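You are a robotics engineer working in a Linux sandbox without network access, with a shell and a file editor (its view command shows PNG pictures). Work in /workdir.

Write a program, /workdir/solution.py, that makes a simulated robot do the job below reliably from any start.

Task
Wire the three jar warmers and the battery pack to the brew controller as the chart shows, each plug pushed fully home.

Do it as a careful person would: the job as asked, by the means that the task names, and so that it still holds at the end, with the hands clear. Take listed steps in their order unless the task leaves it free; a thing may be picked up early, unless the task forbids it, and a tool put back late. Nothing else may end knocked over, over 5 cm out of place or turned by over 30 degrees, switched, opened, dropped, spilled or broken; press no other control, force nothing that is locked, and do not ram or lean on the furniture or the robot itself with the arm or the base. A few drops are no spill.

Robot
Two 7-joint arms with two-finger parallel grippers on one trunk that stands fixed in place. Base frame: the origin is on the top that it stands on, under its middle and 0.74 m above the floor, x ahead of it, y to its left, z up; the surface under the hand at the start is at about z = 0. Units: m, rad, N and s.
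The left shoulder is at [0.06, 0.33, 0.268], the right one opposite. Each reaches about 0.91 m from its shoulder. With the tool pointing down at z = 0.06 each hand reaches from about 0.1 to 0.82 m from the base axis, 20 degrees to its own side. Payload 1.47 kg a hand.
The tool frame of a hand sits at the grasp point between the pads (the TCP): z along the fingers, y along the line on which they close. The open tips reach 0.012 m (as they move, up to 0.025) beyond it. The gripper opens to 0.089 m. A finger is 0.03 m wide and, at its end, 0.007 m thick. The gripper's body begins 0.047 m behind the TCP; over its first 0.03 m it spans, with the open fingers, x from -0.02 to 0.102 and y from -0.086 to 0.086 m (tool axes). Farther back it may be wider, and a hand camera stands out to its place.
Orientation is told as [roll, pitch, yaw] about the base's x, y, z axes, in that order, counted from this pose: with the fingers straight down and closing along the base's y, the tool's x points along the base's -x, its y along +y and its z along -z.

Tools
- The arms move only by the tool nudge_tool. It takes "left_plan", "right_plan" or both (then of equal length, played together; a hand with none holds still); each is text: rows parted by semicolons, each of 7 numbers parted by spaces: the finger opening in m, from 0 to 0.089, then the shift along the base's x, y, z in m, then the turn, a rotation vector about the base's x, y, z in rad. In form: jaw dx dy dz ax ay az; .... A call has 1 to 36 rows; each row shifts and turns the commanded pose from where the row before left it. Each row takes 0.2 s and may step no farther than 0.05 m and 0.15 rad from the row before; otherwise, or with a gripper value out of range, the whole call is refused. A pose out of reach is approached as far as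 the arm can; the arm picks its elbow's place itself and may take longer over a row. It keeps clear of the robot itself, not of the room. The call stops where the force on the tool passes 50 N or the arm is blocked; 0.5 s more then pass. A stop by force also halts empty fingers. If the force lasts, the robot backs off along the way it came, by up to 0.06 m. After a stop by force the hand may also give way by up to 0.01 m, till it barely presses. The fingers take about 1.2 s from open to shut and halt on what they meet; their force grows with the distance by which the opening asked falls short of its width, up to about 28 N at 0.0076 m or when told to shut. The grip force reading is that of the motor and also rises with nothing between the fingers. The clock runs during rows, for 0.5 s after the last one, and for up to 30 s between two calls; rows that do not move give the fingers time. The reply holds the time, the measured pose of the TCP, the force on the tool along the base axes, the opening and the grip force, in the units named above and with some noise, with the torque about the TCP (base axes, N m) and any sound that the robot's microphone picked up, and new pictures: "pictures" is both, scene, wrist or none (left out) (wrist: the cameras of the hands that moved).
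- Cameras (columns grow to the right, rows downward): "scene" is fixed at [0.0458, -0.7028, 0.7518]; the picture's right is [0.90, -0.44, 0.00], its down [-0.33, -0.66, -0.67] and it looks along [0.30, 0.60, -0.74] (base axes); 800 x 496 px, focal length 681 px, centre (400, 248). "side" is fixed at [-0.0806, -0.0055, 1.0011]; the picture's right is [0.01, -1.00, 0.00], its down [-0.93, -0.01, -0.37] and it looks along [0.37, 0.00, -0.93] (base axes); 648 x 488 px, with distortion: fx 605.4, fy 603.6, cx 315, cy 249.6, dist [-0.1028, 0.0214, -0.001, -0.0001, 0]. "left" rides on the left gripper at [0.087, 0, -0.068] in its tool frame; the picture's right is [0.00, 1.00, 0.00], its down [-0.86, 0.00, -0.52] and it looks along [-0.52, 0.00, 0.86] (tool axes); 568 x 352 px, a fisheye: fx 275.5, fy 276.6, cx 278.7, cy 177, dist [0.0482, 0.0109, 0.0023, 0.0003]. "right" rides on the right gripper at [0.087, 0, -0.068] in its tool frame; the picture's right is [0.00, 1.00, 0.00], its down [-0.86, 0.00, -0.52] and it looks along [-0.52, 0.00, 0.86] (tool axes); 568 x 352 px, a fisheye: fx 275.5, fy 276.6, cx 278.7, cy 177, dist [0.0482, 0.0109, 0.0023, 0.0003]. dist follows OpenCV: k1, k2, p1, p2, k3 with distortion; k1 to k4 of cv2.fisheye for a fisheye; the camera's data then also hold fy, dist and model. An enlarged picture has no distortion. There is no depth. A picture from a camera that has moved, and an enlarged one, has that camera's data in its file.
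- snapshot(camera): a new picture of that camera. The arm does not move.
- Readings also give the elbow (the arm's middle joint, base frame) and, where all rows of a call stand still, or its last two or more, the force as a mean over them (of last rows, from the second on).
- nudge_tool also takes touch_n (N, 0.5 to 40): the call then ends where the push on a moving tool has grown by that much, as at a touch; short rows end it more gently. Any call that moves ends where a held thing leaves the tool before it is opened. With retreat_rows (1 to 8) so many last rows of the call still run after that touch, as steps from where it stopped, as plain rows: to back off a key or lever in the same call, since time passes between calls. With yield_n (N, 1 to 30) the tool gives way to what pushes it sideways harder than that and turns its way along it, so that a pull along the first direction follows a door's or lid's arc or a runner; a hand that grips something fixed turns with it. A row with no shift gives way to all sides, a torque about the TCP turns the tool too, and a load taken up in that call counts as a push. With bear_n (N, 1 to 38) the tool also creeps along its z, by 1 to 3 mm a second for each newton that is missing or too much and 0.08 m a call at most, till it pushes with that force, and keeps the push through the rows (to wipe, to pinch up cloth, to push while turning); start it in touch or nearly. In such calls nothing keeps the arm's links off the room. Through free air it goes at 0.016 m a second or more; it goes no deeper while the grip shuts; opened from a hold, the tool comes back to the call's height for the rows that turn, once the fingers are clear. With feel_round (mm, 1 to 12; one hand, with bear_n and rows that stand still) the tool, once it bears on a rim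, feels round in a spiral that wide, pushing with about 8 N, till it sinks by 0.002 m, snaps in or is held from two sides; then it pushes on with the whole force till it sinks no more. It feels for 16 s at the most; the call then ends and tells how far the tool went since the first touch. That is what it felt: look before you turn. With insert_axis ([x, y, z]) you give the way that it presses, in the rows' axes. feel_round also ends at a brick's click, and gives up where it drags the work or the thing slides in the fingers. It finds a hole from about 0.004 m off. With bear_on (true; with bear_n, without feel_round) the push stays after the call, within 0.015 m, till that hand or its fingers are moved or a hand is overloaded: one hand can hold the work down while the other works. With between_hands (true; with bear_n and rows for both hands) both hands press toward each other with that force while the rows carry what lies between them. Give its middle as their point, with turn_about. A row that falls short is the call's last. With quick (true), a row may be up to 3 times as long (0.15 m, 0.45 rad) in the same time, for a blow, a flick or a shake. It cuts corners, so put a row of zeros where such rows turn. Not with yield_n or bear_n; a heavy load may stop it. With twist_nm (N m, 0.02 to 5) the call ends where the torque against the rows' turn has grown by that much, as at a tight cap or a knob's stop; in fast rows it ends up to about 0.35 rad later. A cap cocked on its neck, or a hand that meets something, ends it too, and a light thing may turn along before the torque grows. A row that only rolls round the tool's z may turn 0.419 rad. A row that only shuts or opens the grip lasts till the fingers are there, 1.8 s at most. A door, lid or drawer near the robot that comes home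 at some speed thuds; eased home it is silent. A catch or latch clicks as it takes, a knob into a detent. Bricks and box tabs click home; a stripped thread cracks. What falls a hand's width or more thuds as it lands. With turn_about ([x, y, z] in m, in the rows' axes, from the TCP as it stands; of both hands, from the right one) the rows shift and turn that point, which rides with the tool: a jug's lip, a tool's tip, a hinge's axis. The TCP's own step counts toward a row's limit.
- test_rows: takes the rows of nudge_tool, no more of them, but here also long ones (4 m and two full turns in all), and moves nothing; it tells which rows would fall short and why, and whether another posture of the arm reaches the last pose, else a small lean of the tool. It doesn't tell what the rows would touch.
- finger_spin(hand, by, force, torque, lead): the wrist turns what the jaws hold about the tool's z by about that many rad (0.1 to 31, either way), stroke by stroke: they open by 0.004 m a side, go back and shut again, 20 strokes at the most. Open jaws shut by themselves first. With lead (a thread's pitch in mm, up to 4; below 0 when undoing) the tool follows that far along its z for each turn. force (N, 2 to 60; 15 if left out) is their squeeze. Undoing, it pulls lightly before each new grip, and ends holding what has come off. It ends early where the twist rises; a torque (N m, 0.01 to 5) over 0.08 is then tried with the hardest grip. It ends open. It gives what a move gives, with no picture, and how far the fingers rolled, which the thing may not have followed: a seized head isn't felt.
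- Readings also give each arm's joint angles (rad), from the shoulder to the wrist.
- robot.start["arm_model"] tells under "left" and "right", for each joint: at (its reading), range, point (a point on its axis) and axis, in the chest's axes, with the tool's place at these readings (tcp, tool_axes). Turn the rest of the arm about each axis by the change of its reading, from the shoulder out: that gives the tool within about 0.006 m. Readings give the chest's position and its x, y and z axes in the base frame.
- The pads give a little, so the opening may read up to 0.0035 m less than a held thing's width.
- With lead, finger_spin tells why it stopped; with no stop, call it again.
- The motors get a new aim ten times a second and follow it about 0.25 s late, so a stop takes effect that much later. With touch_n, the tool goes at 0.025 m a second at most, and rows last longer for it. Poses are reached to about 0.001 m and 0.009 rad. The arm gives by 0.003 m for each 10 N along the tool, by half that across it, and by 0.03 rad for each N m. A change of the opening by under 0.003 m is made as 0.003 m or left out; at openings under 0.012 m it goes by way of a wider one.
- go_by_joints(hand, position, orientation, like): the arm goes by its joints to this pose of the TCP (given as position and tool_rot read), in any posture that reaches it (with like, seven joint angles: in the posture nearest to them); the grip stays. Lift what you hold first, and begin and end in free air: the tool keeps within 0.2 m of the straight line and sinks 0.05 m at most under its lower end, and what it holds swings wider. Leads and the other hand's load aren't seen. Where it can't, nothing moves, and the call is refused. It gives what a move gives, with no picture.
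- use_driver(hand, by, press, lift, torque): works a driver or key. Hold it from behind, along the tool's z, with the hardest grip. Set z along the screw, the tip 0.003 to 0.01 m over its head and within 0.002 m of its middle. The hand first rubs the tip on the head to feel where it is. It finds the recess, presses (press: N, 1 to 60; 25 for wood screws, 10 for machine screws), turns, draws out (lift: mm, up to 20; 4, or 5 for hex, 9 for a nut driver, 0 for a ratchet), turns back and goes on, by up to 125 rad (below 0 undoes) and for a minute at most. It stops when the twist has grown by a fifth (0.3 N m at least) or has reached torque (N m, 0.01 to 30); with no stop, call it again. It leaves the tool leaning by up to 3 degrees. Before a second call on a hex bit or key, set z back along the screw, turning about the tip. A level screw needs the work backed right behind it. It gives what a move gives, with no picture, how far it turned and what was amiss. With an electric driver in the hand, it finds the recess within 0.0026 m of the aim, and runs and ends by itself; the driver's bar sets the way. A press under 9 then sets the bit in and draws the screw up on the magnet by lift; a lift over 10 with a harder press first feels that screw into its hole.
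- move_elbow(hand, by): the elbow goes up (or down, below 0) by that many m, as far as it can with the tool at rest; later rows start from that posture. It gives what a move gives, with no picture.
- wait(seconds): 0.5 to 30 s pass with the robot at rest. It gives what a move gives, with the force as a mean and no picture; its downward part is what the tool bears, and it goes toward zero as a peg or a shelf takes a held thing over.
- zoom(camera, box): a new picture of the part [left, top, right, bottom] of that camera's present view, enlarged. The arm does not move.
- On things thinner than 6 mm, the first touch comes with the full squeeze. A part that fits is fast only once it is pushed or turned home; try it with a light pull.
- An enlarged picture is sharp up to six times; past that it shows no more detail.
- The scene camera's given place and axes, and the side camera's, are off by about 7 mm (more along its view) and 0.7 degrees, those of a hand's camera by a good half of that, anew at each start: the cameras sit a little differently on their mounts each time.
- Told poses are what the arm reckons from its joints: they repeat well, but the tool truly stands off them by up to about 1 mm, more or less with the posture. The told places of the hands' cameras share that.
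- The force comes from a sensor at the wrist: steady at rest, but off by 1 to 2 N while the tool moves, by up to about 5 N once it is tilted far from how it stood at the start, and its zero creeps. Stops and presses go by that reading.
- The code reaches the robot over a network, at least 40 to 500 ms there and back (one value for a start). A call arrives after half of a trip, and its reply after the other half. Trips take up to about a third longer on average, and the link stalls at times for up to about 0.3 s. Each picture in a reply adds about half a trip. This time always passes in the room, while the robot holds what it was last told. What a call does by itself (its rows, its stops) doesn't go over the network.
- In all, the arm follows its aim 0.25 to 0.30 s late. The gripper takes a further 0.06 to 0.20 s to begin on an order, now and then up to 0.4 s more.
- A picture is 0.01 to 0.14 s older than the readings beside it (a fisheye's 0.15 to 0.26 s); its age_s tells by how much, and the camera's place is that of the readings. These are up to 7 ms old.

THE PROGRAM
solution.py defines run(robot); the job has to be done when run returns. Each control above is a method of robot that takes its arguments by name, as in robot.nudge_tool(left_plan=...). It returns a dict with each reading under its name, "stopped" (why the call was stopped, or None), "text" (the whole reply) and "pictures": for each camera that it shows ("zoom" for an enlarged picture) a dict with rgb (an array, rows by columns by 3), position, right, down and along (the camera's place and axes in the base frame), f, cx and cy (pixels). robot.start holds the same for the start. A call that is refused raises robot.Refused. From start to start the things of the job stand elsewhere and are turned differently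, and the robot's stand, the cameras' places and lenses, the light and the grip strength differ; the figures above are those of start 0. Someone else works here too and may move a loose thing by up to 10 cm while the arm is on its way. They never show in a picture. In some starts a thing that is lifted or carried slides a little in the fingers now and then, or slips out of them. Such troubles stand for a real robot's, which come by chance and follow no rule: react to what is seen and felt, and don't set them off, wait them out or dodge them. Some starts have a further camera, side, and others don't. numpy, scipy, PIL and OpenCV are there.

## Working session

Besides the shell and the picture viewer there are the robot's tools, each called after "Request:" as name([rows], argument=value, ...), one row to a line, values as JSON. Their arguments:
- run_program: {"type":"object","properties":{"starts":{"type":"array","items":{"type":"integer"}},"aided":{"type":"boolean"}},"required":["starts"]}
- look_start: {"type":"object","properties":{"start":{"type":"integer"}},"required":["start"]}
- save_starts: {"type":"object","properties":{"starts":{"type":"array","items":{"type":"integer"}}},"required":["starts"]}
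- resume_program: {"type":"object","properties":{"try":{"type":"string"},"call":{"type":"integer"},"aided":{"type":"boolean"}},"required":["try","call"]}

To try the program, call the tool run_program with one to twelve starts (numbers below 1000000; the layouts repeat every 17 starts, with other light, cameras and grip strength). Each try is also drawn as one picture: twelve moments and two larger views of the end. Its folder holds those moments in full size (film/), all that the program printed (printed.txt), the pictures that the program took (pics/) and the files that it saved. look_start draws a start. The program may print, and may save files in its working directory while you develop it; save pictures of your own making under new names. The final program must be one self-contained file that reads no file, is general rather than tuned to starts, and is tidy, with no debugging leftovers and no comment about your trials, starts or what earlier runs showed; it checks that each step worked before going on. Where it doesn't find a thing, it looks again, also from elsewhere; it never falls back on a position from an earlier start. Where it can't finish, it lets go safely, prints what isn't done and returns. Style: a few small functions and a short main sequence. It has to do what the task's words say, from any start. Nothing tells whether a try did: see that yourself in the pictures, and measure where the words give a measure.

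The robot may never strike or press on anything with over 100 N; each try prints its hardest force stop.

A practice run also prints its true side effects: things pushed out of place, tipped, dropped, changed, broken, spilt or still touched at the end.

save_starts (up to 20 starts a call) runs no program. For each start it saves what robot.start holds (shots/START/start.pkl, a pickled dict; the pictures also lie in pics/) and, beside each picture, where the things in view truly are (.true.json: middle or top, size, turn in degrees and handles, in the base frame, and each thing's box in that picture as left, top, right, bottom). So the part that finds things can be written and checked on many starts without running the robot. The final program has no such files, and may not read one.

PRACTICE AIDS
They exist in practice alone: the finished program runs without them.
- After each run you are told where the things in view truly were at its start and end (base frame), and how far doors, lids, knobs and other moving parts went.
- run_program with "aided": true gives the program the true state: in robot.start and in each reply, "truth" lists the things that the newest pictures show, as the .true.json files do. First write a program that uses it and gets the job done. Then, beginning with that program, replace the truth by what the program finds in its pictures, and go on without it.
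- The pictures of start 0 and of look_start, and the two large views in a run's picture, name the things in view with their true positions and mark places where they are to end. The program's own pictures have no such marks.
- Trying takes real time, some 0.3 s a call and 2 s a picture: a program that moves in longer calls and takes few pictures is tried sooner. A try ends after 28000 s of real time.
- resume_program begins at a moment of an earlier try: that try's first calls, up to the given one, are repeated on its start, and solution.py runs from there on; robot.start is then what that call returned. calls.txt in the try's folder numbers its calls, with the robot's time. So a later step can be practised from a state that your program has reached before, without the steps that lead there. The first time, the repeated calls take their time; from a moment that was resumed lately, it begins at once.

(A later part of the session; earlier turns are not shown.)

Request:
run_program(starts=[18,19,20,21,22,23,24,25,26,27,28,29], aided=true)

```text
start 18: the program ran to its end; ended at 29 s after 21 calls; force stops 0; side effects: none; picture: runs/007_start18/film.png
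truly, at the start (base frame, m): red lead middle [0.239, 0.213, 0.003]; red plug middle [0.183, 0.136, 0.007], turned 162.0 degrees; red plug middle [0.218, 0.113, 0.007], turned 156.0 degrees; red lead middle [0.42, -0.379, 0.004]; red plug middle [0.428, -0.278, 0.007], turned 165.0 degrees; red plug middle [0.468, -0.293, 0.007], turned 166.0 degrees; red lead middle [0.439, 0.266, 0.003]; red plug middle [0.418, 0.169, 0.007], turned -180.0 degrees; red plug middle [0.458, 0.169, 0.007], turned 180.0 degrees; blue lead middle [0.536, -0.393, 0.003]; blue plug middle [0.511, -0.297, 0.007], turned 179.0 degrees; blue plug middle [0.552, -0.29, 0.007], turned -179.0 degrees; blue lead middle [0.275, 0.259, 0.004]; blue plug middle [0.259, 0.158, 0.007], turned -177.0 degrees; blue plug middle [0.3, 0.161, 0.007], turned -178.0 degrees; blue lead middle [0.502, 0.328, 0.003]
truly, at the end (base frame, m): red lead middle [0.239, 0.213, 0.003]; red plug middle [0.183, 0.136, 0.007], turned 162.0 degrees; red plug middle [0.218, 0.113, 0.007], turned 156.0 degrees; red lead middle [0.42, -0.379, 0.004]; red plug middle [0.428, -0.278, 0.007], turned 165.0 degrees; red plug middle [0.468, -0.293, 0.007], turned 166.0 degrees; red lead middle [0.439, 0.266, 0.003]; red plug middle [0.418, 0.169, 0.007], turned -180.0 degrees; red plug middle [0.458, 0.169, 0.007], turned 180.0 degrees; blue lead middle [0.536, -0.393, 0.003]; blue plug middle [0.511, -0.297, 0.007], turned 179.0 degrees; blue plug middle [0.552, -0.29, 0.007], turned -179.0 degrees; blue lead middle [0.275, 0.259, 0.004]; blue plug middle [0.259, 0.158, 0.007], turned -177.0 degrees; blue plug middle [0.3, 0.161, 0.007], turned -178.0 degrees; blue lead middle [0.502, 0.328, 0.003]

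start 19: the program ran to its end; ended at 29 s after 21 calls; force stops 0; side effects: none; picture: runs/007_start19/film.png
truly, at the start (base frame, m): red lead middle [0.125, 0.127, 0.003]; red plug middle [0.161, 0.034, 0.007], turned -147.0 degrees; red plug middle [0.194, 0.056, 0.007], turned -147.0 degrees; red lead middle [0.446, -0.432, 0.003]; red plug middle [0.431, -0.333, 0.007], turned 177.0 degrees; red plug middle [0.471, -0.335, 0.007], turned 177.0 degrees; red lead middle [0.439, 0.273, 0.003]; red plug middle [0.416, 0.176, 0.007], turned 179.0 degrees; red plug middle [0.456, 0.175, 0.007], turned 179.0 degrees; blue lead middle [0.552, -0.442, 0.003]; blue plug middle [0.528, -0.343, 0.007], turned -178.0 degrees; blue plug middle [0.568, -0.341, 0.007], turned -178.0 degrees; blue lead middle [0.235, 0.175, 0.003]; blue plug middle [0.263, 0.078, 0.007], turned -153.0 degrees; blue plug middle [0.298, 0.096, 0.007], turned -153.0 degrees; blue lead middle [0.509, 0.243, 0.003]
truly, at the end (base frame, m): red lead middle [0.125, 0.127, 0.003]; red plug middle [0.161, 0.034, 0.007], turned -147.0 degrees; red plug middle [0.194, 0.056, 0.007], turned -147.0 degrees; red lead middle [0.446, -0.432, 0.003]; red plug middle [0.431, -0.333, 0.007], turned 177.0 degrees; red plug middle [0.471, -0.335, 0.007], turned 177.0 degrees; red lead middle [0.439, 0.273, 0.003]; red plug middle [0.416, 0.176, 0.007], turned 179.0 degrees; red plug middle [0.456, 0.175, 0.007], turned 179.0 degrees; blue lead middle [0.552, -0.442, 0.003]; blue plug middle [0.528, -0.343, 0.007], turned -178.0 degrees; blue plug middle [0.568, -0.341, 0.007], turned -178.0 degrees; blue lead middle [0.235, 0.175, 0.003]; blue plug middle [0.263, 0.078,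 0.007], turned -153.0 degrees; blue plug middle [0.298, 0.096, 0.007], turned -153.0 degrees; blue lead middle [0.509, 0.243, 0.003]

start 20: the program ran to its end; ended at 38 s after 21 calls; force stops 0; side effects: none; picture: runs/007_start20/film.png
truly, at the start (base frame, m): red lead middle [0.08, 0.17, 0.003]; red plug middle [0.098, 0.072, 0.007], turned -158.0 degrees; red plug middle [0.135, 0.087, 0.007], turned -158.0 degrees; red lead middle [0.351, -0.366, 0.003]; red plug middle [0.331, -0.269, 0.007], turned -180.0 degrees; red plug middle [0.371, -0.269, 0.007], turned -180.0 degrees; red lead middle [0.34, 0.276, 0.003]; red plug middle [0.318, 0.179, 0.007], turned 179.0 degrees; red plug middle [0.358, 0.179, 0.007], turned 179.0 degrees; blue lead middle [0.49, -0.386, 0.003]; blue plug middle [0.423, -0.309, 0.007], turned -151.0 degrees; blue plug middle [0.458, -0.289, 0.007], turned -151.0 degrees; blue lead middle [0.25, 0.298, 0.003]; blue plug middle [0.242, 0.197, 0.007], turned -173.0 degrees; blue plug middle [0.282, 0.202, 0.007], turned -173.0 degrees; blue lead middle [0.409, 0.266, 0.003]
truly, at the end (base frame, m): red lead middle [0.08, 0.17, 0.003]; red plug middle [0.098, 0.072, 0.007], turned -158.0 degrees; red plug middle [0.135, 0.087, 0.007], turned -158.0 degrees; red lead middle [0.351, -0.366, 0.003]; red plug middle [0.331, -0.269, 0.007], turned -180.0 degrees; red plug middle [0.371, -0.269, 0.007], turned -180.0 degrees; red lead middle [0.34, 0.276, 0.003]; red plug middle [0.318, 0.179, 0.007], turned 179.0 degrees; red plug middle [0.358, 0.179, 0.007], turned 179.0 degrees; blue lead middle [0.49, -0.386, 0.003]; blue plug middle [0.423, -0.309, 0.007], turned -151.0 degrees; blue plug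 middle [0.458, -0.289, 0.007], turned -151.0 degrees; blue lead middle [0.25, 0.298, 0.003]; blue plug middle [0.242, 0.197, 0.007], turned -173.0 degrees; blue plug middle [0.282, 0.202, 0.007], turned -173.0 degrees; blue lead middle [0.409, 0.266, 0.003]

start 21: the program ran to its end; ended at 28 s after 21 calls; force stops 0; side effects: none; picture: runs/007_start21/film.png
truly, at the start (base frame, m): red lead middle [0.116, 0.128, 0.003]; red plug middle [0.079, 0.036, 0.007], turned 171.0 degrees; red plug middle [0.119, 0.029, 0.007], turned 170.0 degrees; red lead middle [0.351, -0.366, 0.003]; red plug middle [0.331, -0.269, 0.007], turned -180.0 degrees; red plug middle [0.371, -0.269, 0.007], turned -180.0 degrees; red lead middle [0.338, 0.266, 0.003]; red plug middle [0.318, 0.169, 0.007], turned -180.0 degrees; red plug middle [0.358, 0.169, 0.007], turned 180.0 degrees; blue lead middle [0.45, -0.393, 0.003]; blue plug middle [0.411, -0.299, 0.007], turned -169.0 degrees; blue plug middle [0.451, -0.291, 0.007], turned -169.0 degrees; blue lead middle [0.229, 0.245, 0.003]; blue plug middle [0.197, 0.148, 0.007], turned 173.0 degrees; blue plug middle [0.237, 0.143, 0.007], turned 173.0 degrees; blue lead middle [0.404, 0.271, 0.003]
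truly, at the end (base frame, m): red lead middle [0.116, 0.128, 0.003]; red plug middle [0.079, 0.036, 0.007], turned 171.0 degrees; red plug middle [0.119, 0.029, 0.007], turned 170.0 degrees; red lead middle [0.351, -0.366, 0.003]; red plug middle [0.331, -0.269, 0.007], turned -180.0 degrees; red plug middle [0.371, -0.269, 0.007], turned -180.0 degrees; red lead middle [0.338, 0.266, 0.003]; red plug middle [0.318, 0.169, 0.007], turned -180.0 degrees; red plug middle [0.358, 0.169, 0.007], turned 180.0 degrees; blue lead middle [0.45, -0.393, 0.003]; blue plug middle [0.411, -0.299, 0.007], turned -169.0 degrees; blue plug middle [0.451, -0.291, 0.007], turned -169.0 degrees; blue lead middle [0.229, 0.245, 0.003]; blue plug middle [0.197, 0.148, 0.007], turned 173.0 degrees; blue plug middle [0.237, 0.143, 0.007], turned 173.0 degrees; blue lead middle [0.404, 0.271, 0.003]

start 22: the program ran to its end; ended at 30 s after 21 calls; force stops 0; side effects: none; picture: runs/007_start22/film.png
truly, at the start (base frame, m): red lead middle [0.202, 0.25, 0.003]; red plug middle [0.137, 0.173, 0.007], turned 150.0 degrees; red plug middle [0.172, 0.156, 0.007], turned 153.0 degrees; red lead middle [0.404, -0.379, 0.003]; red plug middle [0.381, -0.281, 0.007], turned -176.0 degrees; red plug middle [0.418, -0.281, 0.007], turned -176.0 degrees; red lead middle [0.388, 0.261, 0.003]; red plug middle [0.367, 0.164, 0.007], turned 180.0 degrees; red plug middle [0.407, 0.164, 0.007], turned 180.0 degrees; blue lead middle [0.463, -0.376, 0.003]; blue plug middle [0.459, -0.277, 0.007], turned 172.0 degrees; blue plug middle [0.498, -0.278, 0.007], turned 170.0 degrees; blue lead middle [0.285, 0.253, 0.003]; blue plug middle [0.273, 0.153, 0.007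], turned -176.0 degrees; blue plug middle [0.312, 0.155, 0.007], turned -173.0 degrees; blue lead middle [0.459, 0.266, 0.003]
truly, at the end (base frame, m): red lead middle [0.202, 0.25, 0.003]; red plug middle [0.137, 0.173, 0.007], turned 150.0 degrees; red plug middle [0.172, 0.156, 0.007], turned 153.0 degrees; red lead middle [0.404, -0.379, 0.003]; red plug middle [0.381, -0.281, 0.007], turned -176.0 degrees; red plug middle [0.418, -0.281, 0.007], turned -176.0 degrees; red lead middle [0.388, 0.261, 0.003]; red plug middle [0.367, 0.164, 0.007], turned 180.0 degrees; red plug middle [0.407, 0.164, 0.007], turned 180.0 degrees; blue lead middle [0.463, -0.376, 0.003]; blue plug middle [0.459, -0.277, 0.007], turned 172.0 degrees; blue plug middle [0.498, -0.278, 0.007], turned 170.0 degrees; blue lead middle [0.285, 0.253, 0.003]; blue plug middle [0.273, 0.153, 0.007], turned -176.0 degrees; blue plug middle [0.312, 0.155, 0.007], turned -173.0 degrees; blue lead middle [0.459, 0.266, 0.003]

start 23: the program ran to its end; ended at 24 s after 21 calls; force stops 0; side effects: none; picture: runs/007_start23/film.png
truly, at the start (base frame, m): red lead middle [0.201, 0.271, 0.003]; red plug middle [0.177, 0.174, 0.007], turned 178.0 degrees; red plug middle [0.217, 0.173, 0.007], turned 178.0 degrees; red lead middle [0.4, -0.316, 0.003]; red plug middle [0.381, -0.219, 0.007], turned -180.0 degrees; red plug middle [0.421, -0.219, 0.007], turned 180.0 degrees; red lead middle [0.389, 0.316, 0.003]; red plug middle [0.368, 0.219, 0.007], turned -180.0 degrees; red plug middle [0.408, 0.219, 0.007], turned 180.0 degrees; blue lead middle [0.479, -0.344, 0.003]; blue plug middle [0.478, -0.242, 0.007], turned 169.0 degrees; blue plug middle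 [0.518, -0.249, 0.007], turned 169.0 degrees; blue lead middle [0.291, 0.343, 0.003]; blue plug middle [0.281, 0.242, 0.007], turned -175.0 degrees; blue plug middle [0.321, 0.246, 0.007], turned -175.0 degrees; blue lead middle [0.459, 0.316, 0.003]
truly, at the end (base frame, m): red lead middle [0.201, 0.271, 0.003]; red plug middle [0.177, 0.174, 0.007], turned 178.0 degrees; red plug middle [0.217, 0.173, 0.007], turned 178.0 degrees; red lead middle [0.4, -0.316, 0.003]; red plug middle [0.381, -0.219, 0.007], turned -180.0 degrees; red plug middle [0.421, -0.219, 0.007], turned 180.0 degrees; red lead middle [0.389, 0.316, 0.003]; red plug middle [0.368, 0.219, 0.007], turned -180.0 degrees; red plug middle [0.408, 0.219, 0.007], turned 180.0 degrees; blue lead middle [0.479, -0.344, 0.003]; blue plug middle [0.478, -0.242, 0.007], turned 169.0 degrees; blue plug middle [0.518, -0.249, 0.007], turned 169.0 degrees; blue lead middle [0.291, 0.343, 0.003]; blue plug middle [0.281, 0.242, 0.007], turned -175.0 degrees; blue plug middle [0.321, 0.246, 0.007], turned -175.0 degrees; blue lead middle [0.459, 0.316, 0.003]

start 24: the program ran to its end; ended at 33 s after 21 calls; force stops 0; side effects: none; picture: runs/007_start24/film.png
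truly, at the start (base frame, m): red lead middle [0.167, 0.127, 0.004]; red plug middle [0.099, 0.056, 0.007], turned 146.0 degrees; red plug middle [0.132, 0.033, 0.007], turned 146.0 degrees; red lead middle [0.351, -0.366, 0.003]; red plug middle [0.331, -0.269, 0.007], turned -180.0 degrees; red plug middle [0.371, -0.269, 0.007], turned -180.0 degrees; red lead middle [0.337, 0.255, 0.003]; red plug middle [0.318, 0.157, 0.007], turned -179.0 degrees; red plug middle [0.358, 0.158, 0.007], turned -179.0 degrees; blue lead middle [0.451, -0.389, 0.003]; blue plug middle [0.427, -0.29, 0.007], turned -178.0 degrees; blue plug middle [0.467, -0.288, 0.007], turned -178.0 degrees; blue lead middle [0.201, 0.244, 0.003]; blue plug middle [0.178, 0.146, 0.007], turned 178.0 degrees; blue plug middle [0.218, 0.144, 0.007], turned 178.0 degrees; blue lead middle [0.409, 0.266, 0.003]
truly, at the end (base frame, m): red lead middle [0.167, 0.127, 0.004]; red plug middle [0.099, 0.056, 0.007], turned 146.0 degrees; red plug middle [0.132, 0.033, 0.007], turned 146.0 degrees; red lead middle [0.351, -0.366, 0.003]; red plug middle [0.331, -0.269, 0.007], turned -180.0 degrees; red plug middle [0.371, -0.269, 0.007], turned -180.0 degrees; red lead middle [0.337, 0.255, 0.003]; red plug middle [0.318, 0.157, 0.007], turned -179.0 degrees; red plug middle [0.358, 0.158, 0.007], turned -179.0 degrees; blue lead middle [0.451, -0.389, 0.003]; blue plug middle [0.427, -0.29, 0.007], turned -178.0 degrees; blue plug middle [0.467, -0.288, 0.007], turned -178.0 degrees; blue lead middle [0.201, 0.244, 0.003]; blue plug middle [0.178, 0.146, 0.007], turned 178.0 degrees; blue plug middle [0.218, 0.144, 0.007], turned 178.0 degrees; blue lead middle [0.409, 0.266, 0.003]

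start 25: the program ran to its end; ended at 27 s after 21 calls; force stops 0; side effects: none; picture: runs/007_start25/film.png
truly, at the start (base frame, m): red lead middle [0.274, 0.256, 0.003]; red plug middle [0.232, 0.166, 0.007], turned 167.0 degrees; red plug middle [0.271, 0.157, 0.007], turned 167.0 degrees; red lead middle [0.455, -0.371, 0.003]; red plug middle [0.432, -0.274, 0.007], turned -178.0 degrees; red plug middle [0.472, -0.273, 0.007], turned -178.0 degrees; red lead middle [0.444, 0.284, 0.003]; red plug middle [0.418, 0.187, 0.007], turned 177.0 degrees; red plug middle [0.458, 0.185, 0.007], turned 177.0 degrees; blue lead middle [0.555, -0.389, 0.003]; blue plug middle [0.529, -0.29, 0.007], turned -177.0 degrees; blue plug middle [0.569, -0.288, 0.007], turned -177.0 degrees; blue lead middle [0.375, 0.28, 0.003]; blue plug middle [0.342, 0.184, 0.007], turned 172.0 degrees; blue plug middle [0.381, 0.178, 0.007], turned 172.0 degrees; blue lead middle [0.509, 0.266, 0.003]
truly, at the end (base frame, m): red lead middle [0.274, 0.256, 0.003]; red plug middle [0.232, 0.166, 0.007], turned 167.0 degrees; red plug middle [0.271, 0.157, 0.007], turned 167.0 degrees; red lead middle [0.455, -0.371, 0.003]; red plug middle [0.432, -0.274, 0.007], turned -178.0 degrees; red plug middle [0.472, -0.273, 0.007], turned -178.0 degrees; red lead middle [0.444, 0.284, 0.003]; red plug middle [0.418, 0.187, 0.007], turned 177.0 degrees; red plug middle [0.458, 0.185, 0.007], turned 177.0 degrees; blue lead middle [0.555, -0.389, 0.003]; blue plug middle [0.529, -0.29, 0.007], turned -177.0 degrees; blue plug middle [0.569, -0.288, 0.007], turned -177.0 degrees; blue lead middle [0.375, 0.28, 0.003]; blue plug middle [0.342, 0.184, 0.007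], turned 172.0 degrees; blue plug middle [0.381, 0.178, 0.007], turned 172.0 degrees; blue lead middle [0.509, 0.266, 0.003]

start 26: the program ran to its end; ended at 29 s after 21 calls; force stops 0; side effects: none; picture: runs/007_start26/film.png
truly, at the start (base frame, m): red lead middle [0.104, 0.169, 0.003]; red plug middle [0.052, 0.084, 0.007], turned 161.0 degrees; red plug middle [0.09, 0.07, 0.007], turned 161.0 degrees; red lead middle [0.35, -0.366, 0.003]; red plug middle [0.331, -0.269, 0.007], turned -180.0 degrees; red plug middle [0.371, -0.269, 0.007], turned 180.0 degrees; red lead middle [0.343, 0.262, 0.003]; red plug middle [0.317, 0.166, 0.007], turned 177.0 degrees; red plug middle [0.356, 0.164, 0.007], turned 176.0 degrees; blue lead middle [0.423, -0.367, 0.003]; blue plug middle [0.403, -0.267, 0.007], turned -180.0 degrees; blue plug middle [0.443, -0.267, 0.007], turned 180.0 degrees; blue lead middle [0.193, 0.247, 0.003]; blue plug middle [0.21, 0.147, 0.007], turned -159.0 degrees; blue plug middle [0.247, 0.161, 0.007], turned -160.0 degrees; blue lead middle [0.429, 0.263, 0.003]
truly, at the end (base frame, m): red lead middle [0.104, 0.169, 0.003]; red plug middle [0.052, 0.084, 0.007], turned 161.0 degrees; red plug middle [0.09, 0.07, 0.007], turned 161.0 degrees; red lead middle [0.35, -0.366, 0.003]; red plug middle [0.331, -0.269, 0.007], turned -180.0 degrees; red plug middle [0.371, -0.269, 0.007], turned 180.0 degrees; red lead middle [0.343, 0.262, 0.003]; red plug middle [0.317, 0.166, 0.007], turned 177.0 degrees; red plug middle [0.356, 0.164, 0.007], turned 176.0 degrees; blue lead middle [0.423, -0.367, 0.003]; blue plug middle [0.403, -0.267, 0.007], turned -180.0 degrees; blue plug middle [0.443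, -0.267, 0.007], turned 180.0 degrees; blue lead middle [0.193, 0.247, 0.003]; blue plug middle [0.21, 0.147, 0.007], turned -159.0 degrees; blue plug middle [0.247, 0.161, 0.007], turned -160.0 degrees; blue lead middle [0.429, 0.263, 0.003]

start 27: the program ran to its end; ended at 28 s after 21 calls; force stops 0; side effects: none; picture: runs/007_start27/film.png
truly, at the start (base frame, m): red lead middle [0.168, 0.178, 0.003]; red plug middle [0.151, 0.08, 0.007], turned -178.0 degrees; red plug middle [0.191, 0.081, 0.007], turned -178.0 degrees; red lead middle [0.401, -0.366, 0.003]; red plug middle [0.381, -0.269, 0.007], turned -180.0 degrees; red plug middle [0.421, -0.269, 0.007], turned -180.0 degrees; red lead middle [0.388, 0.266, 0.003]; red plug middle [0.368, 0.169, 0.007], turned -180.0 degrees; red plug middle [0.408, 0.169, 0.007], turned 180.0 degrees; blue lead middle [0.477, -0.388, 0.003]; blue plug middle [0.461, -0.288, 0.007], turned 178.0 degrees; blue plug middle [0.5, -0.289, 0.007], turned 178.0 degrees; blue lead middle [0.256, 0.254, 0.003]; blue plug middle [0.208, 0.164, 0.007], turned 163.0 degrees; blue plug middle [0.246, 0.153, 0.007], turned 163.0 degrees; blue lead middle [0.459, 0.266, 0.003]
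truly, at the end (base frame, m): red lead middle [0.168, 0.178, 0.003]; red plug middle [0.151, 0.08, 0.007], turned -178.0 degrees; red plug middle [0.191, 0.081, 0.007], turned -178.0 degrees; red lead middle [0.401, -0.366, 0.003]; red plug middle [0.381, -0.269, 0.007], turned -180.0 degrees; red plug middle [0.421, -0.269, 0.007], turned -180.0 degrees; red lead middle [0.388, 0.266, 0.003]; red plug middle [0.368, 0.169, 0.007], turned -180.0 degrees; red plug middle [0.408, 0.169, 0.007], turned 180.0 degrees; blue lead middle [0.477, -0.388, 0.003]; blue plug middle [0.461, -0.288, 0.007], turned 178.0 degrees; blue plug middle [0.5, -0.289, 0.007], turned 178.0 degrees; blue lead middle [0.256, 0.254, 0.003]; blue plug middle [0.208, 0.164, 0.007], turned 163.0 degrees; blue plug middle [0.246, 0.153, 0.007], turned 163.0 degrees; blue lead middle [0.459, 0.266, 0.003]

start 28: the program ran to its end; ended at 30 s after 21 calls; force stops 0; side effects: none; picture: runs/007_start28/film.png
truly, at the start (base frame, m): red lead middle [0.305, 0.248, 0.014]; red plug middle [0.261, 0.16, 0.007], turned -119.0 degrees; red plug middle [0.291, 0.153, 0.007], turned 84.0 degrees; red lead middle [0.447, -0.401, 0.003]; red plug middle [0.431, -0.302, 0.007], turned 179.0 degrees; red plug middle [0.47, -0.305, 0.007], turned 176.0 degrees; red lead middle [0.439, 0.216, 0.003]; red plug middle [0.418, 0.119, 0.007], turned -180.0 degrees; red plug middle [0.458, 0.119, 0.007], turned 180.0 degrees; blue lead middle [0.522, -0.439, 0.003]; blue plug middle [0.519, -0.337, 0.007], turned 172.0 degrees; blue plug middle [0.554, -0.343, 0.007], turned 173.0 degrees; blue lead middle [0.367, 0.216, 0.003]; blue plug middle [0.347, 0.117, 0.007],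 turned 180.0 degrees; blue plug middle [0.387, 0.117, 0.007], turned -180.0 degrees; blue lead middle [0.509, 0.216, 0.003]
truly, at the end (base frame, m): red lead middle [0.305, 0.248, 0.014]; red plug middle [0.261, 0.16, 0.007], turned -119.0 degrees; red plug middle [0.291, 0.153, 0.007], turned 84.0 degrees; red lead middle [0.447, -0.401, 0.003]; red plug middle [0.431, -0.302, 0.007], turned 179.0 degrees; red plug middle [0.47, -0.305, 0.007], turned 176.0 degrees; red lead middle [0.439, 0.216, 0.003]; red plug middle [0.418, 0.119, 0.007], turned -180.0 degrees; red plug middle [0.458, 0.119, 0.007], turned 180.0 degrees; blue lead middle [0.522, -0.439, 0.003]; blue lead middle [0.367, 0.216, 0.003]; blue plug middle [0.347, 0.117, 0.007], turned 180.0 degrees; blue plug middle [0.387, 0.117, 0.007], turned -180.0 degrees; blue lead middle [0.509, 0.216, 0.003]; blue plug middle [0.489, 0.117, 0.007], turned -180.0 degrees; blue plug middle [0.529, 0.117, 0.007], turned 180.0 degrees

start 29: the program ran to its end; ended at 29 s after 21 calls; force stops 0; side effects: none; picture: runs/007_start29/film.png
truly, at the start (base frame, m): red lead middle [0.214, 0.222, 0.003]; red plug middle [0.243, 0.127, 0.007], turned -151.0 degrees; red plug middle [0.278, 0.146, 0.007], turned -152.0 degrees; red lead middle [0.448, -0.378, 0.003]; red plug middle [0.43, -0.28, 0.007], turned 179.0 degrees; red plug middle [0.47, -0.281, 0.007], turned 179.0 degrees; red lead middle [0.444, 0.266, 0.003]; red plug middle [0.417, 0.17, 0.007], turned 176.0 degrees; red plug middle [0.457, 0.167, 0.007], turned 176.0 degrees; blue lead middle [0.546, -0.394, 0.003]; blue plug middle [0.519, -0.296, 0.007], turned -175.0 degrees; blue plug middle [0.558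, -0.293, 0.007], turned -175.0 degrees; blue lead middle [0.334, 0.256, 0.003]; blue plug middle [0.318, 0.156, 0.007], turned -178.0 degrees; blue plug middle [0.358, 0.158, 0.007], turned -178.0 degrees; blue lead middle [0.509, 0.266, 0.003]
truly, at the end (base frame, m): red lead middle [0.214, 0.222, 0.003]; red plug middle [0.243, 0.127, 0.007], turned -151.0 degrees; red plug middle [0.278, 0.146, 0.007], turned -152.0 degrees; red lead middle [0.448, -0.378, 0.003]; red plug middle [0.43, -0.28, 0.007], turned 179.0 degrees; red plug middle [0.47, -0.281, 0.007], turned 179.0 degrees; red lead middle [0.444, 0.266, 0.003]; red plug middle [0.417, 0.17, 0.007], turned 176.0 degrees; red plug middle [0.457, 0.167, 0.007], turned 176.0 degrees; blue lead middle [0.546, -0.394, 0.003]; blue plug middle [0.519, -0.296, 0.007], turned -175.0 degrees; blue plug middle [0.558, -0.293, 0.007], turned -175.0 degrees; blue lead middle [0.334, 0.256, 0.003]; blue plug middle [0.318, 0.156, 0.007], turned -178.0 degrees; blue plug middle [0.358, 0.158, 0.007], turned -178.0 degrees; blue lead middle [0.509, 0.266, 0.003]
```

```bash
cd /workdir && ls && ls src dev runs && cat src/a_core.py
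```

```text
dev
pics
runs
shots
solution.py
src
start0
dev:
dbg.py
e1.py
e2.py
e3.py
e4.py
k1.py
kin.py
lib0.py
mont.py
off.py
t1.py
tools.py
v

runs:
002_start0
003_start0
004_start0
005_start0
006_start0
007_start18
007_start19
007_start20
007_start21
007_start22
007_start23
007_start24
007_start25
007_start26
007_start27
007_start28
007_start29

src:
a_core.py
b_calib.py
"""Wire the jar warmers and the battery pack to the brew controller as the chart shows."""
import itertools
from dataclasses import dataclass

import cv2
import numpy as np
from scipy.optimize import least_squares
from scipy.spatial.transform import Rotation

UP = np.array([0.0, 0.0, 1.0])
TOOL_DOWN = np.diag([-1.0, 1.0, -1.0])
CAMERA_IN_TOOL = np.array([0.087, 0.0, -0.068])
CAMERA_PITCH = 0.545          # angle between the fingers and the hand camera's axis


class Trouble(Exception):
    """A step did not work."""


def unit(v):
    return v / np.linalg.norm(v, axis=-1, keepdims=True)


def turn(vector):
    return Rotation.from_rotvec(vector).as_matrix()


def heading(angle):
    return np.array([np.cos(angle), np.sin(angle), 0.0])


def wrap(angle):
    return (angle + np.pi) % (2 * np.pi) - np.pi


def attitude(angles):
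    """Tool axes for [roll, pitch, yaw]."""
    return Rotation.from_euler("xyz", angles).as_matrix() @ TOOL_DOWN


# ---------------------------------------------------------------- cameras

class View:
    """A picture with its camera model; mount is the camera's measured offset (turn, shift)."""

    def __init__(self, picture, mount=np.zeros(6)):
        self.picture = picture
        self.rgb = np.ascontiguousarray(picture["rgb"])
        told = np.column_stack([picture["right"], picture["down"], picture["along"]])
        told = Rotation.from_matrix(told).as_matrix()
        self.axes = told @ turn(mount[:3])
        self.origin = np.asarray(picture["position"]) + told @ mount[3:]
        self.focal = np.array([picture["f"], picture.get("fy", picture["f"])])
        self.centre = np.array([picture["cx"], picture["cy"]]) - 0.5
        self.fisheye = picture["dist"] if picture.get("model") == "fisheye" else None

    def _stretch(self, angle):
        return 1 + sum(k * angle ** (2 * i + 2) for i, k in enumerate(self.fisheye))

    def pixels(self, points):
        local = (np.asarray(points) - self.origin) @ self.axes
        if self.fisheye is None:
            flat = local[..., :2] / np.maximum(local[..., 2:], 1e-4)
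        else:
            radius = np.linalg.norm(local[..., :2], axis=-1, keepdims=True) + 1e-12
            angle = np.arctan2(radius, local[..., 2:])
            flat = local[..., :2] / radius * angle * self._stretch(angle)
        return flat * self.focal + self.centre

    def rays(self, pixels):
        flat = (np.asarray(pixels, float) - self.centre) / self.focal
        depth = np.ones_like(flat[..., :1])
        if self.fisheye is not None:
            radius = angle = np.linalg.norm(flat, axis=-1, keepdims=True) + 1e-12
            for _ in range(8):
                angle = radius / self._stretch(angle)
            flat, depth = flat / radius * np.sin(angle), np.cos(angle)
        return unit(np.concatenate([flat, depth], -1)) @ self.axes.T

    def sample(self, points):
        """The colours at which a grid of points appears; black outside the picture."""
        at = np.clip(self.pixels(points), -9, 9999).astype(np.float32)
        return cv2.remap(self.rgb, at[..., 0], at[..., 1], cv2.INTER_LINEAR)


# ---------------------------------------------------------------- arms

class Hand:
    """One arm, with the pose last commanded and the last readings."""

    def __init__(self, robot, name):
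        self.robot, self.name = robot, name
        self.side = 1 if name == "left" else -1
        self.mount = np.zeros(6)
        self.lens = View(robot.start["pictures"][name])
        self.angles = np.zeros(3)
        self.read(robot.start, adopt=True)
        self.jaw = min(self.width, 0.089)

    def read(self, reply, adopt=False):
        self.measured = np.array(reply[self.name + "_position"])
        self.axes = attitude(reply[self.name + "_tool_rot"])
        self.width = reply[self.name + "_gripper_width"]
        self.force = np.array(reply[self.name + "_contact_force"])
        if adopt:
            self.position = self.measured
            self.angles = self.angles + wrap(np.array(reply[self.name + "_tool_rot"]) - self.angles)

    def rows(self, position, angles, jaw, count):
        """Rows to a pose, easing in and out so that a hanging plug stays still."""
        share = np.linspace(0, 1, count + 1)
        if count > 3:
            share = share - np.sin(2 * np.pi * share) / (2 * np.pi)
        places = self.position + np.outer(share, position - self.position)
        turns = Rotation.from_euler("xyz", self.angles + np.outer(share, angles - self.angles))
        steps = np.hstack([np.diff(places, axis=0), (turns[1:] * turns[:-1].inv()).as_rotvec()])
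        return [" ".join(f"{v:.5f}" for v in (jaw, *step)) for step in steps]

    def go(self, position=None, angles=None, jaw=None, **options):
        return move([(self, position, angles, jaw)], **options)

    def look(self, point=None, field=0.62):
        """An enlarged picture round a point, field rad to each side."""
        self.lens = View(self.lens.picture | self.camera_pose(), self.mount)
        height, width = self.lens.rgb.shape[:2]
        half = min(field * self.lens.focal[0], height / 2)
        middle = self.lens.centre if point is None else self.lens.pixels(point)
        x, y = np.clip(middle, half, [width - half, height - half])
        box = [int(x - half), int(y - half), int(x + half), int(y + half)]
        return View(self.robot.zoom(camera=self.name, box=box)["pictures"]["zoom"], self.mount)

    def camera_pose(self):
        right, down, along = (self.axes @ turn([0, -CAMERA_PITCH, 0]) @ turn(UP * np.pi / 2)).T
        return dict(position=self.measured + self.axes @ CAMERA_IN_TOOL, right=right, down=down, along=along)


def move(goals, seconds=0.0, **options):
    """Take hands together to their goals (hand, position, angles, jaw); None keeps a value."""
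    goals = [(hand, hand.position if p is None else np.array(p, float),
              hand.angles if a is None else np.array(a, float), hand.jaw if j is None else j)
             for hand, p, a, j in goals]
    need = max(max(np.linalg.norm(p - hand.position) / 0.024, np.linalg.norm(a - hand.angles) / 0.065)
               for hand, p, a, _ in goals)
    count = int(np.ceil(max(need, seconds / 0.2, 1)))
    plans = {hand.name + "_plan": hand.rows(p, a, j, count) for hand, p, a, j in goals}
    for first in range(0, count, 36):
        reply = goals[0][0].robot.nudge_tool(
            **{key: "; ".join(rows[first:first + 36]) for key, rows in plans.items()}, **options)
        if reply["stopped"]:
            break
    for hand, p, a, j in goals:
        hand.position, hand.angles, hand.jaw = p, a, j
        hand.read(reply)
        astray = np.linalg.norm(hand.measured - p) > 0.004 or np.abs(hand.axes - attitude(a)).max() > 0.03
        hand.read(reply, adopt=astray or bool(reply["stopped"]))
    return reply


def camera_over(eye, target, yaw):
    """The tool pose that puts the hand camera at eye, tipped toward target in the plane of that yaw."""
    sight = np.asarray(target, float) - eye
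    angles = np.array([0, CAMERA_PITCH - np.arctan2(sight @ heading(yaw), -sight[2]), yaw])
    return eye - attitude(angles) @ CAMERA_IN_TOOL, angles
```

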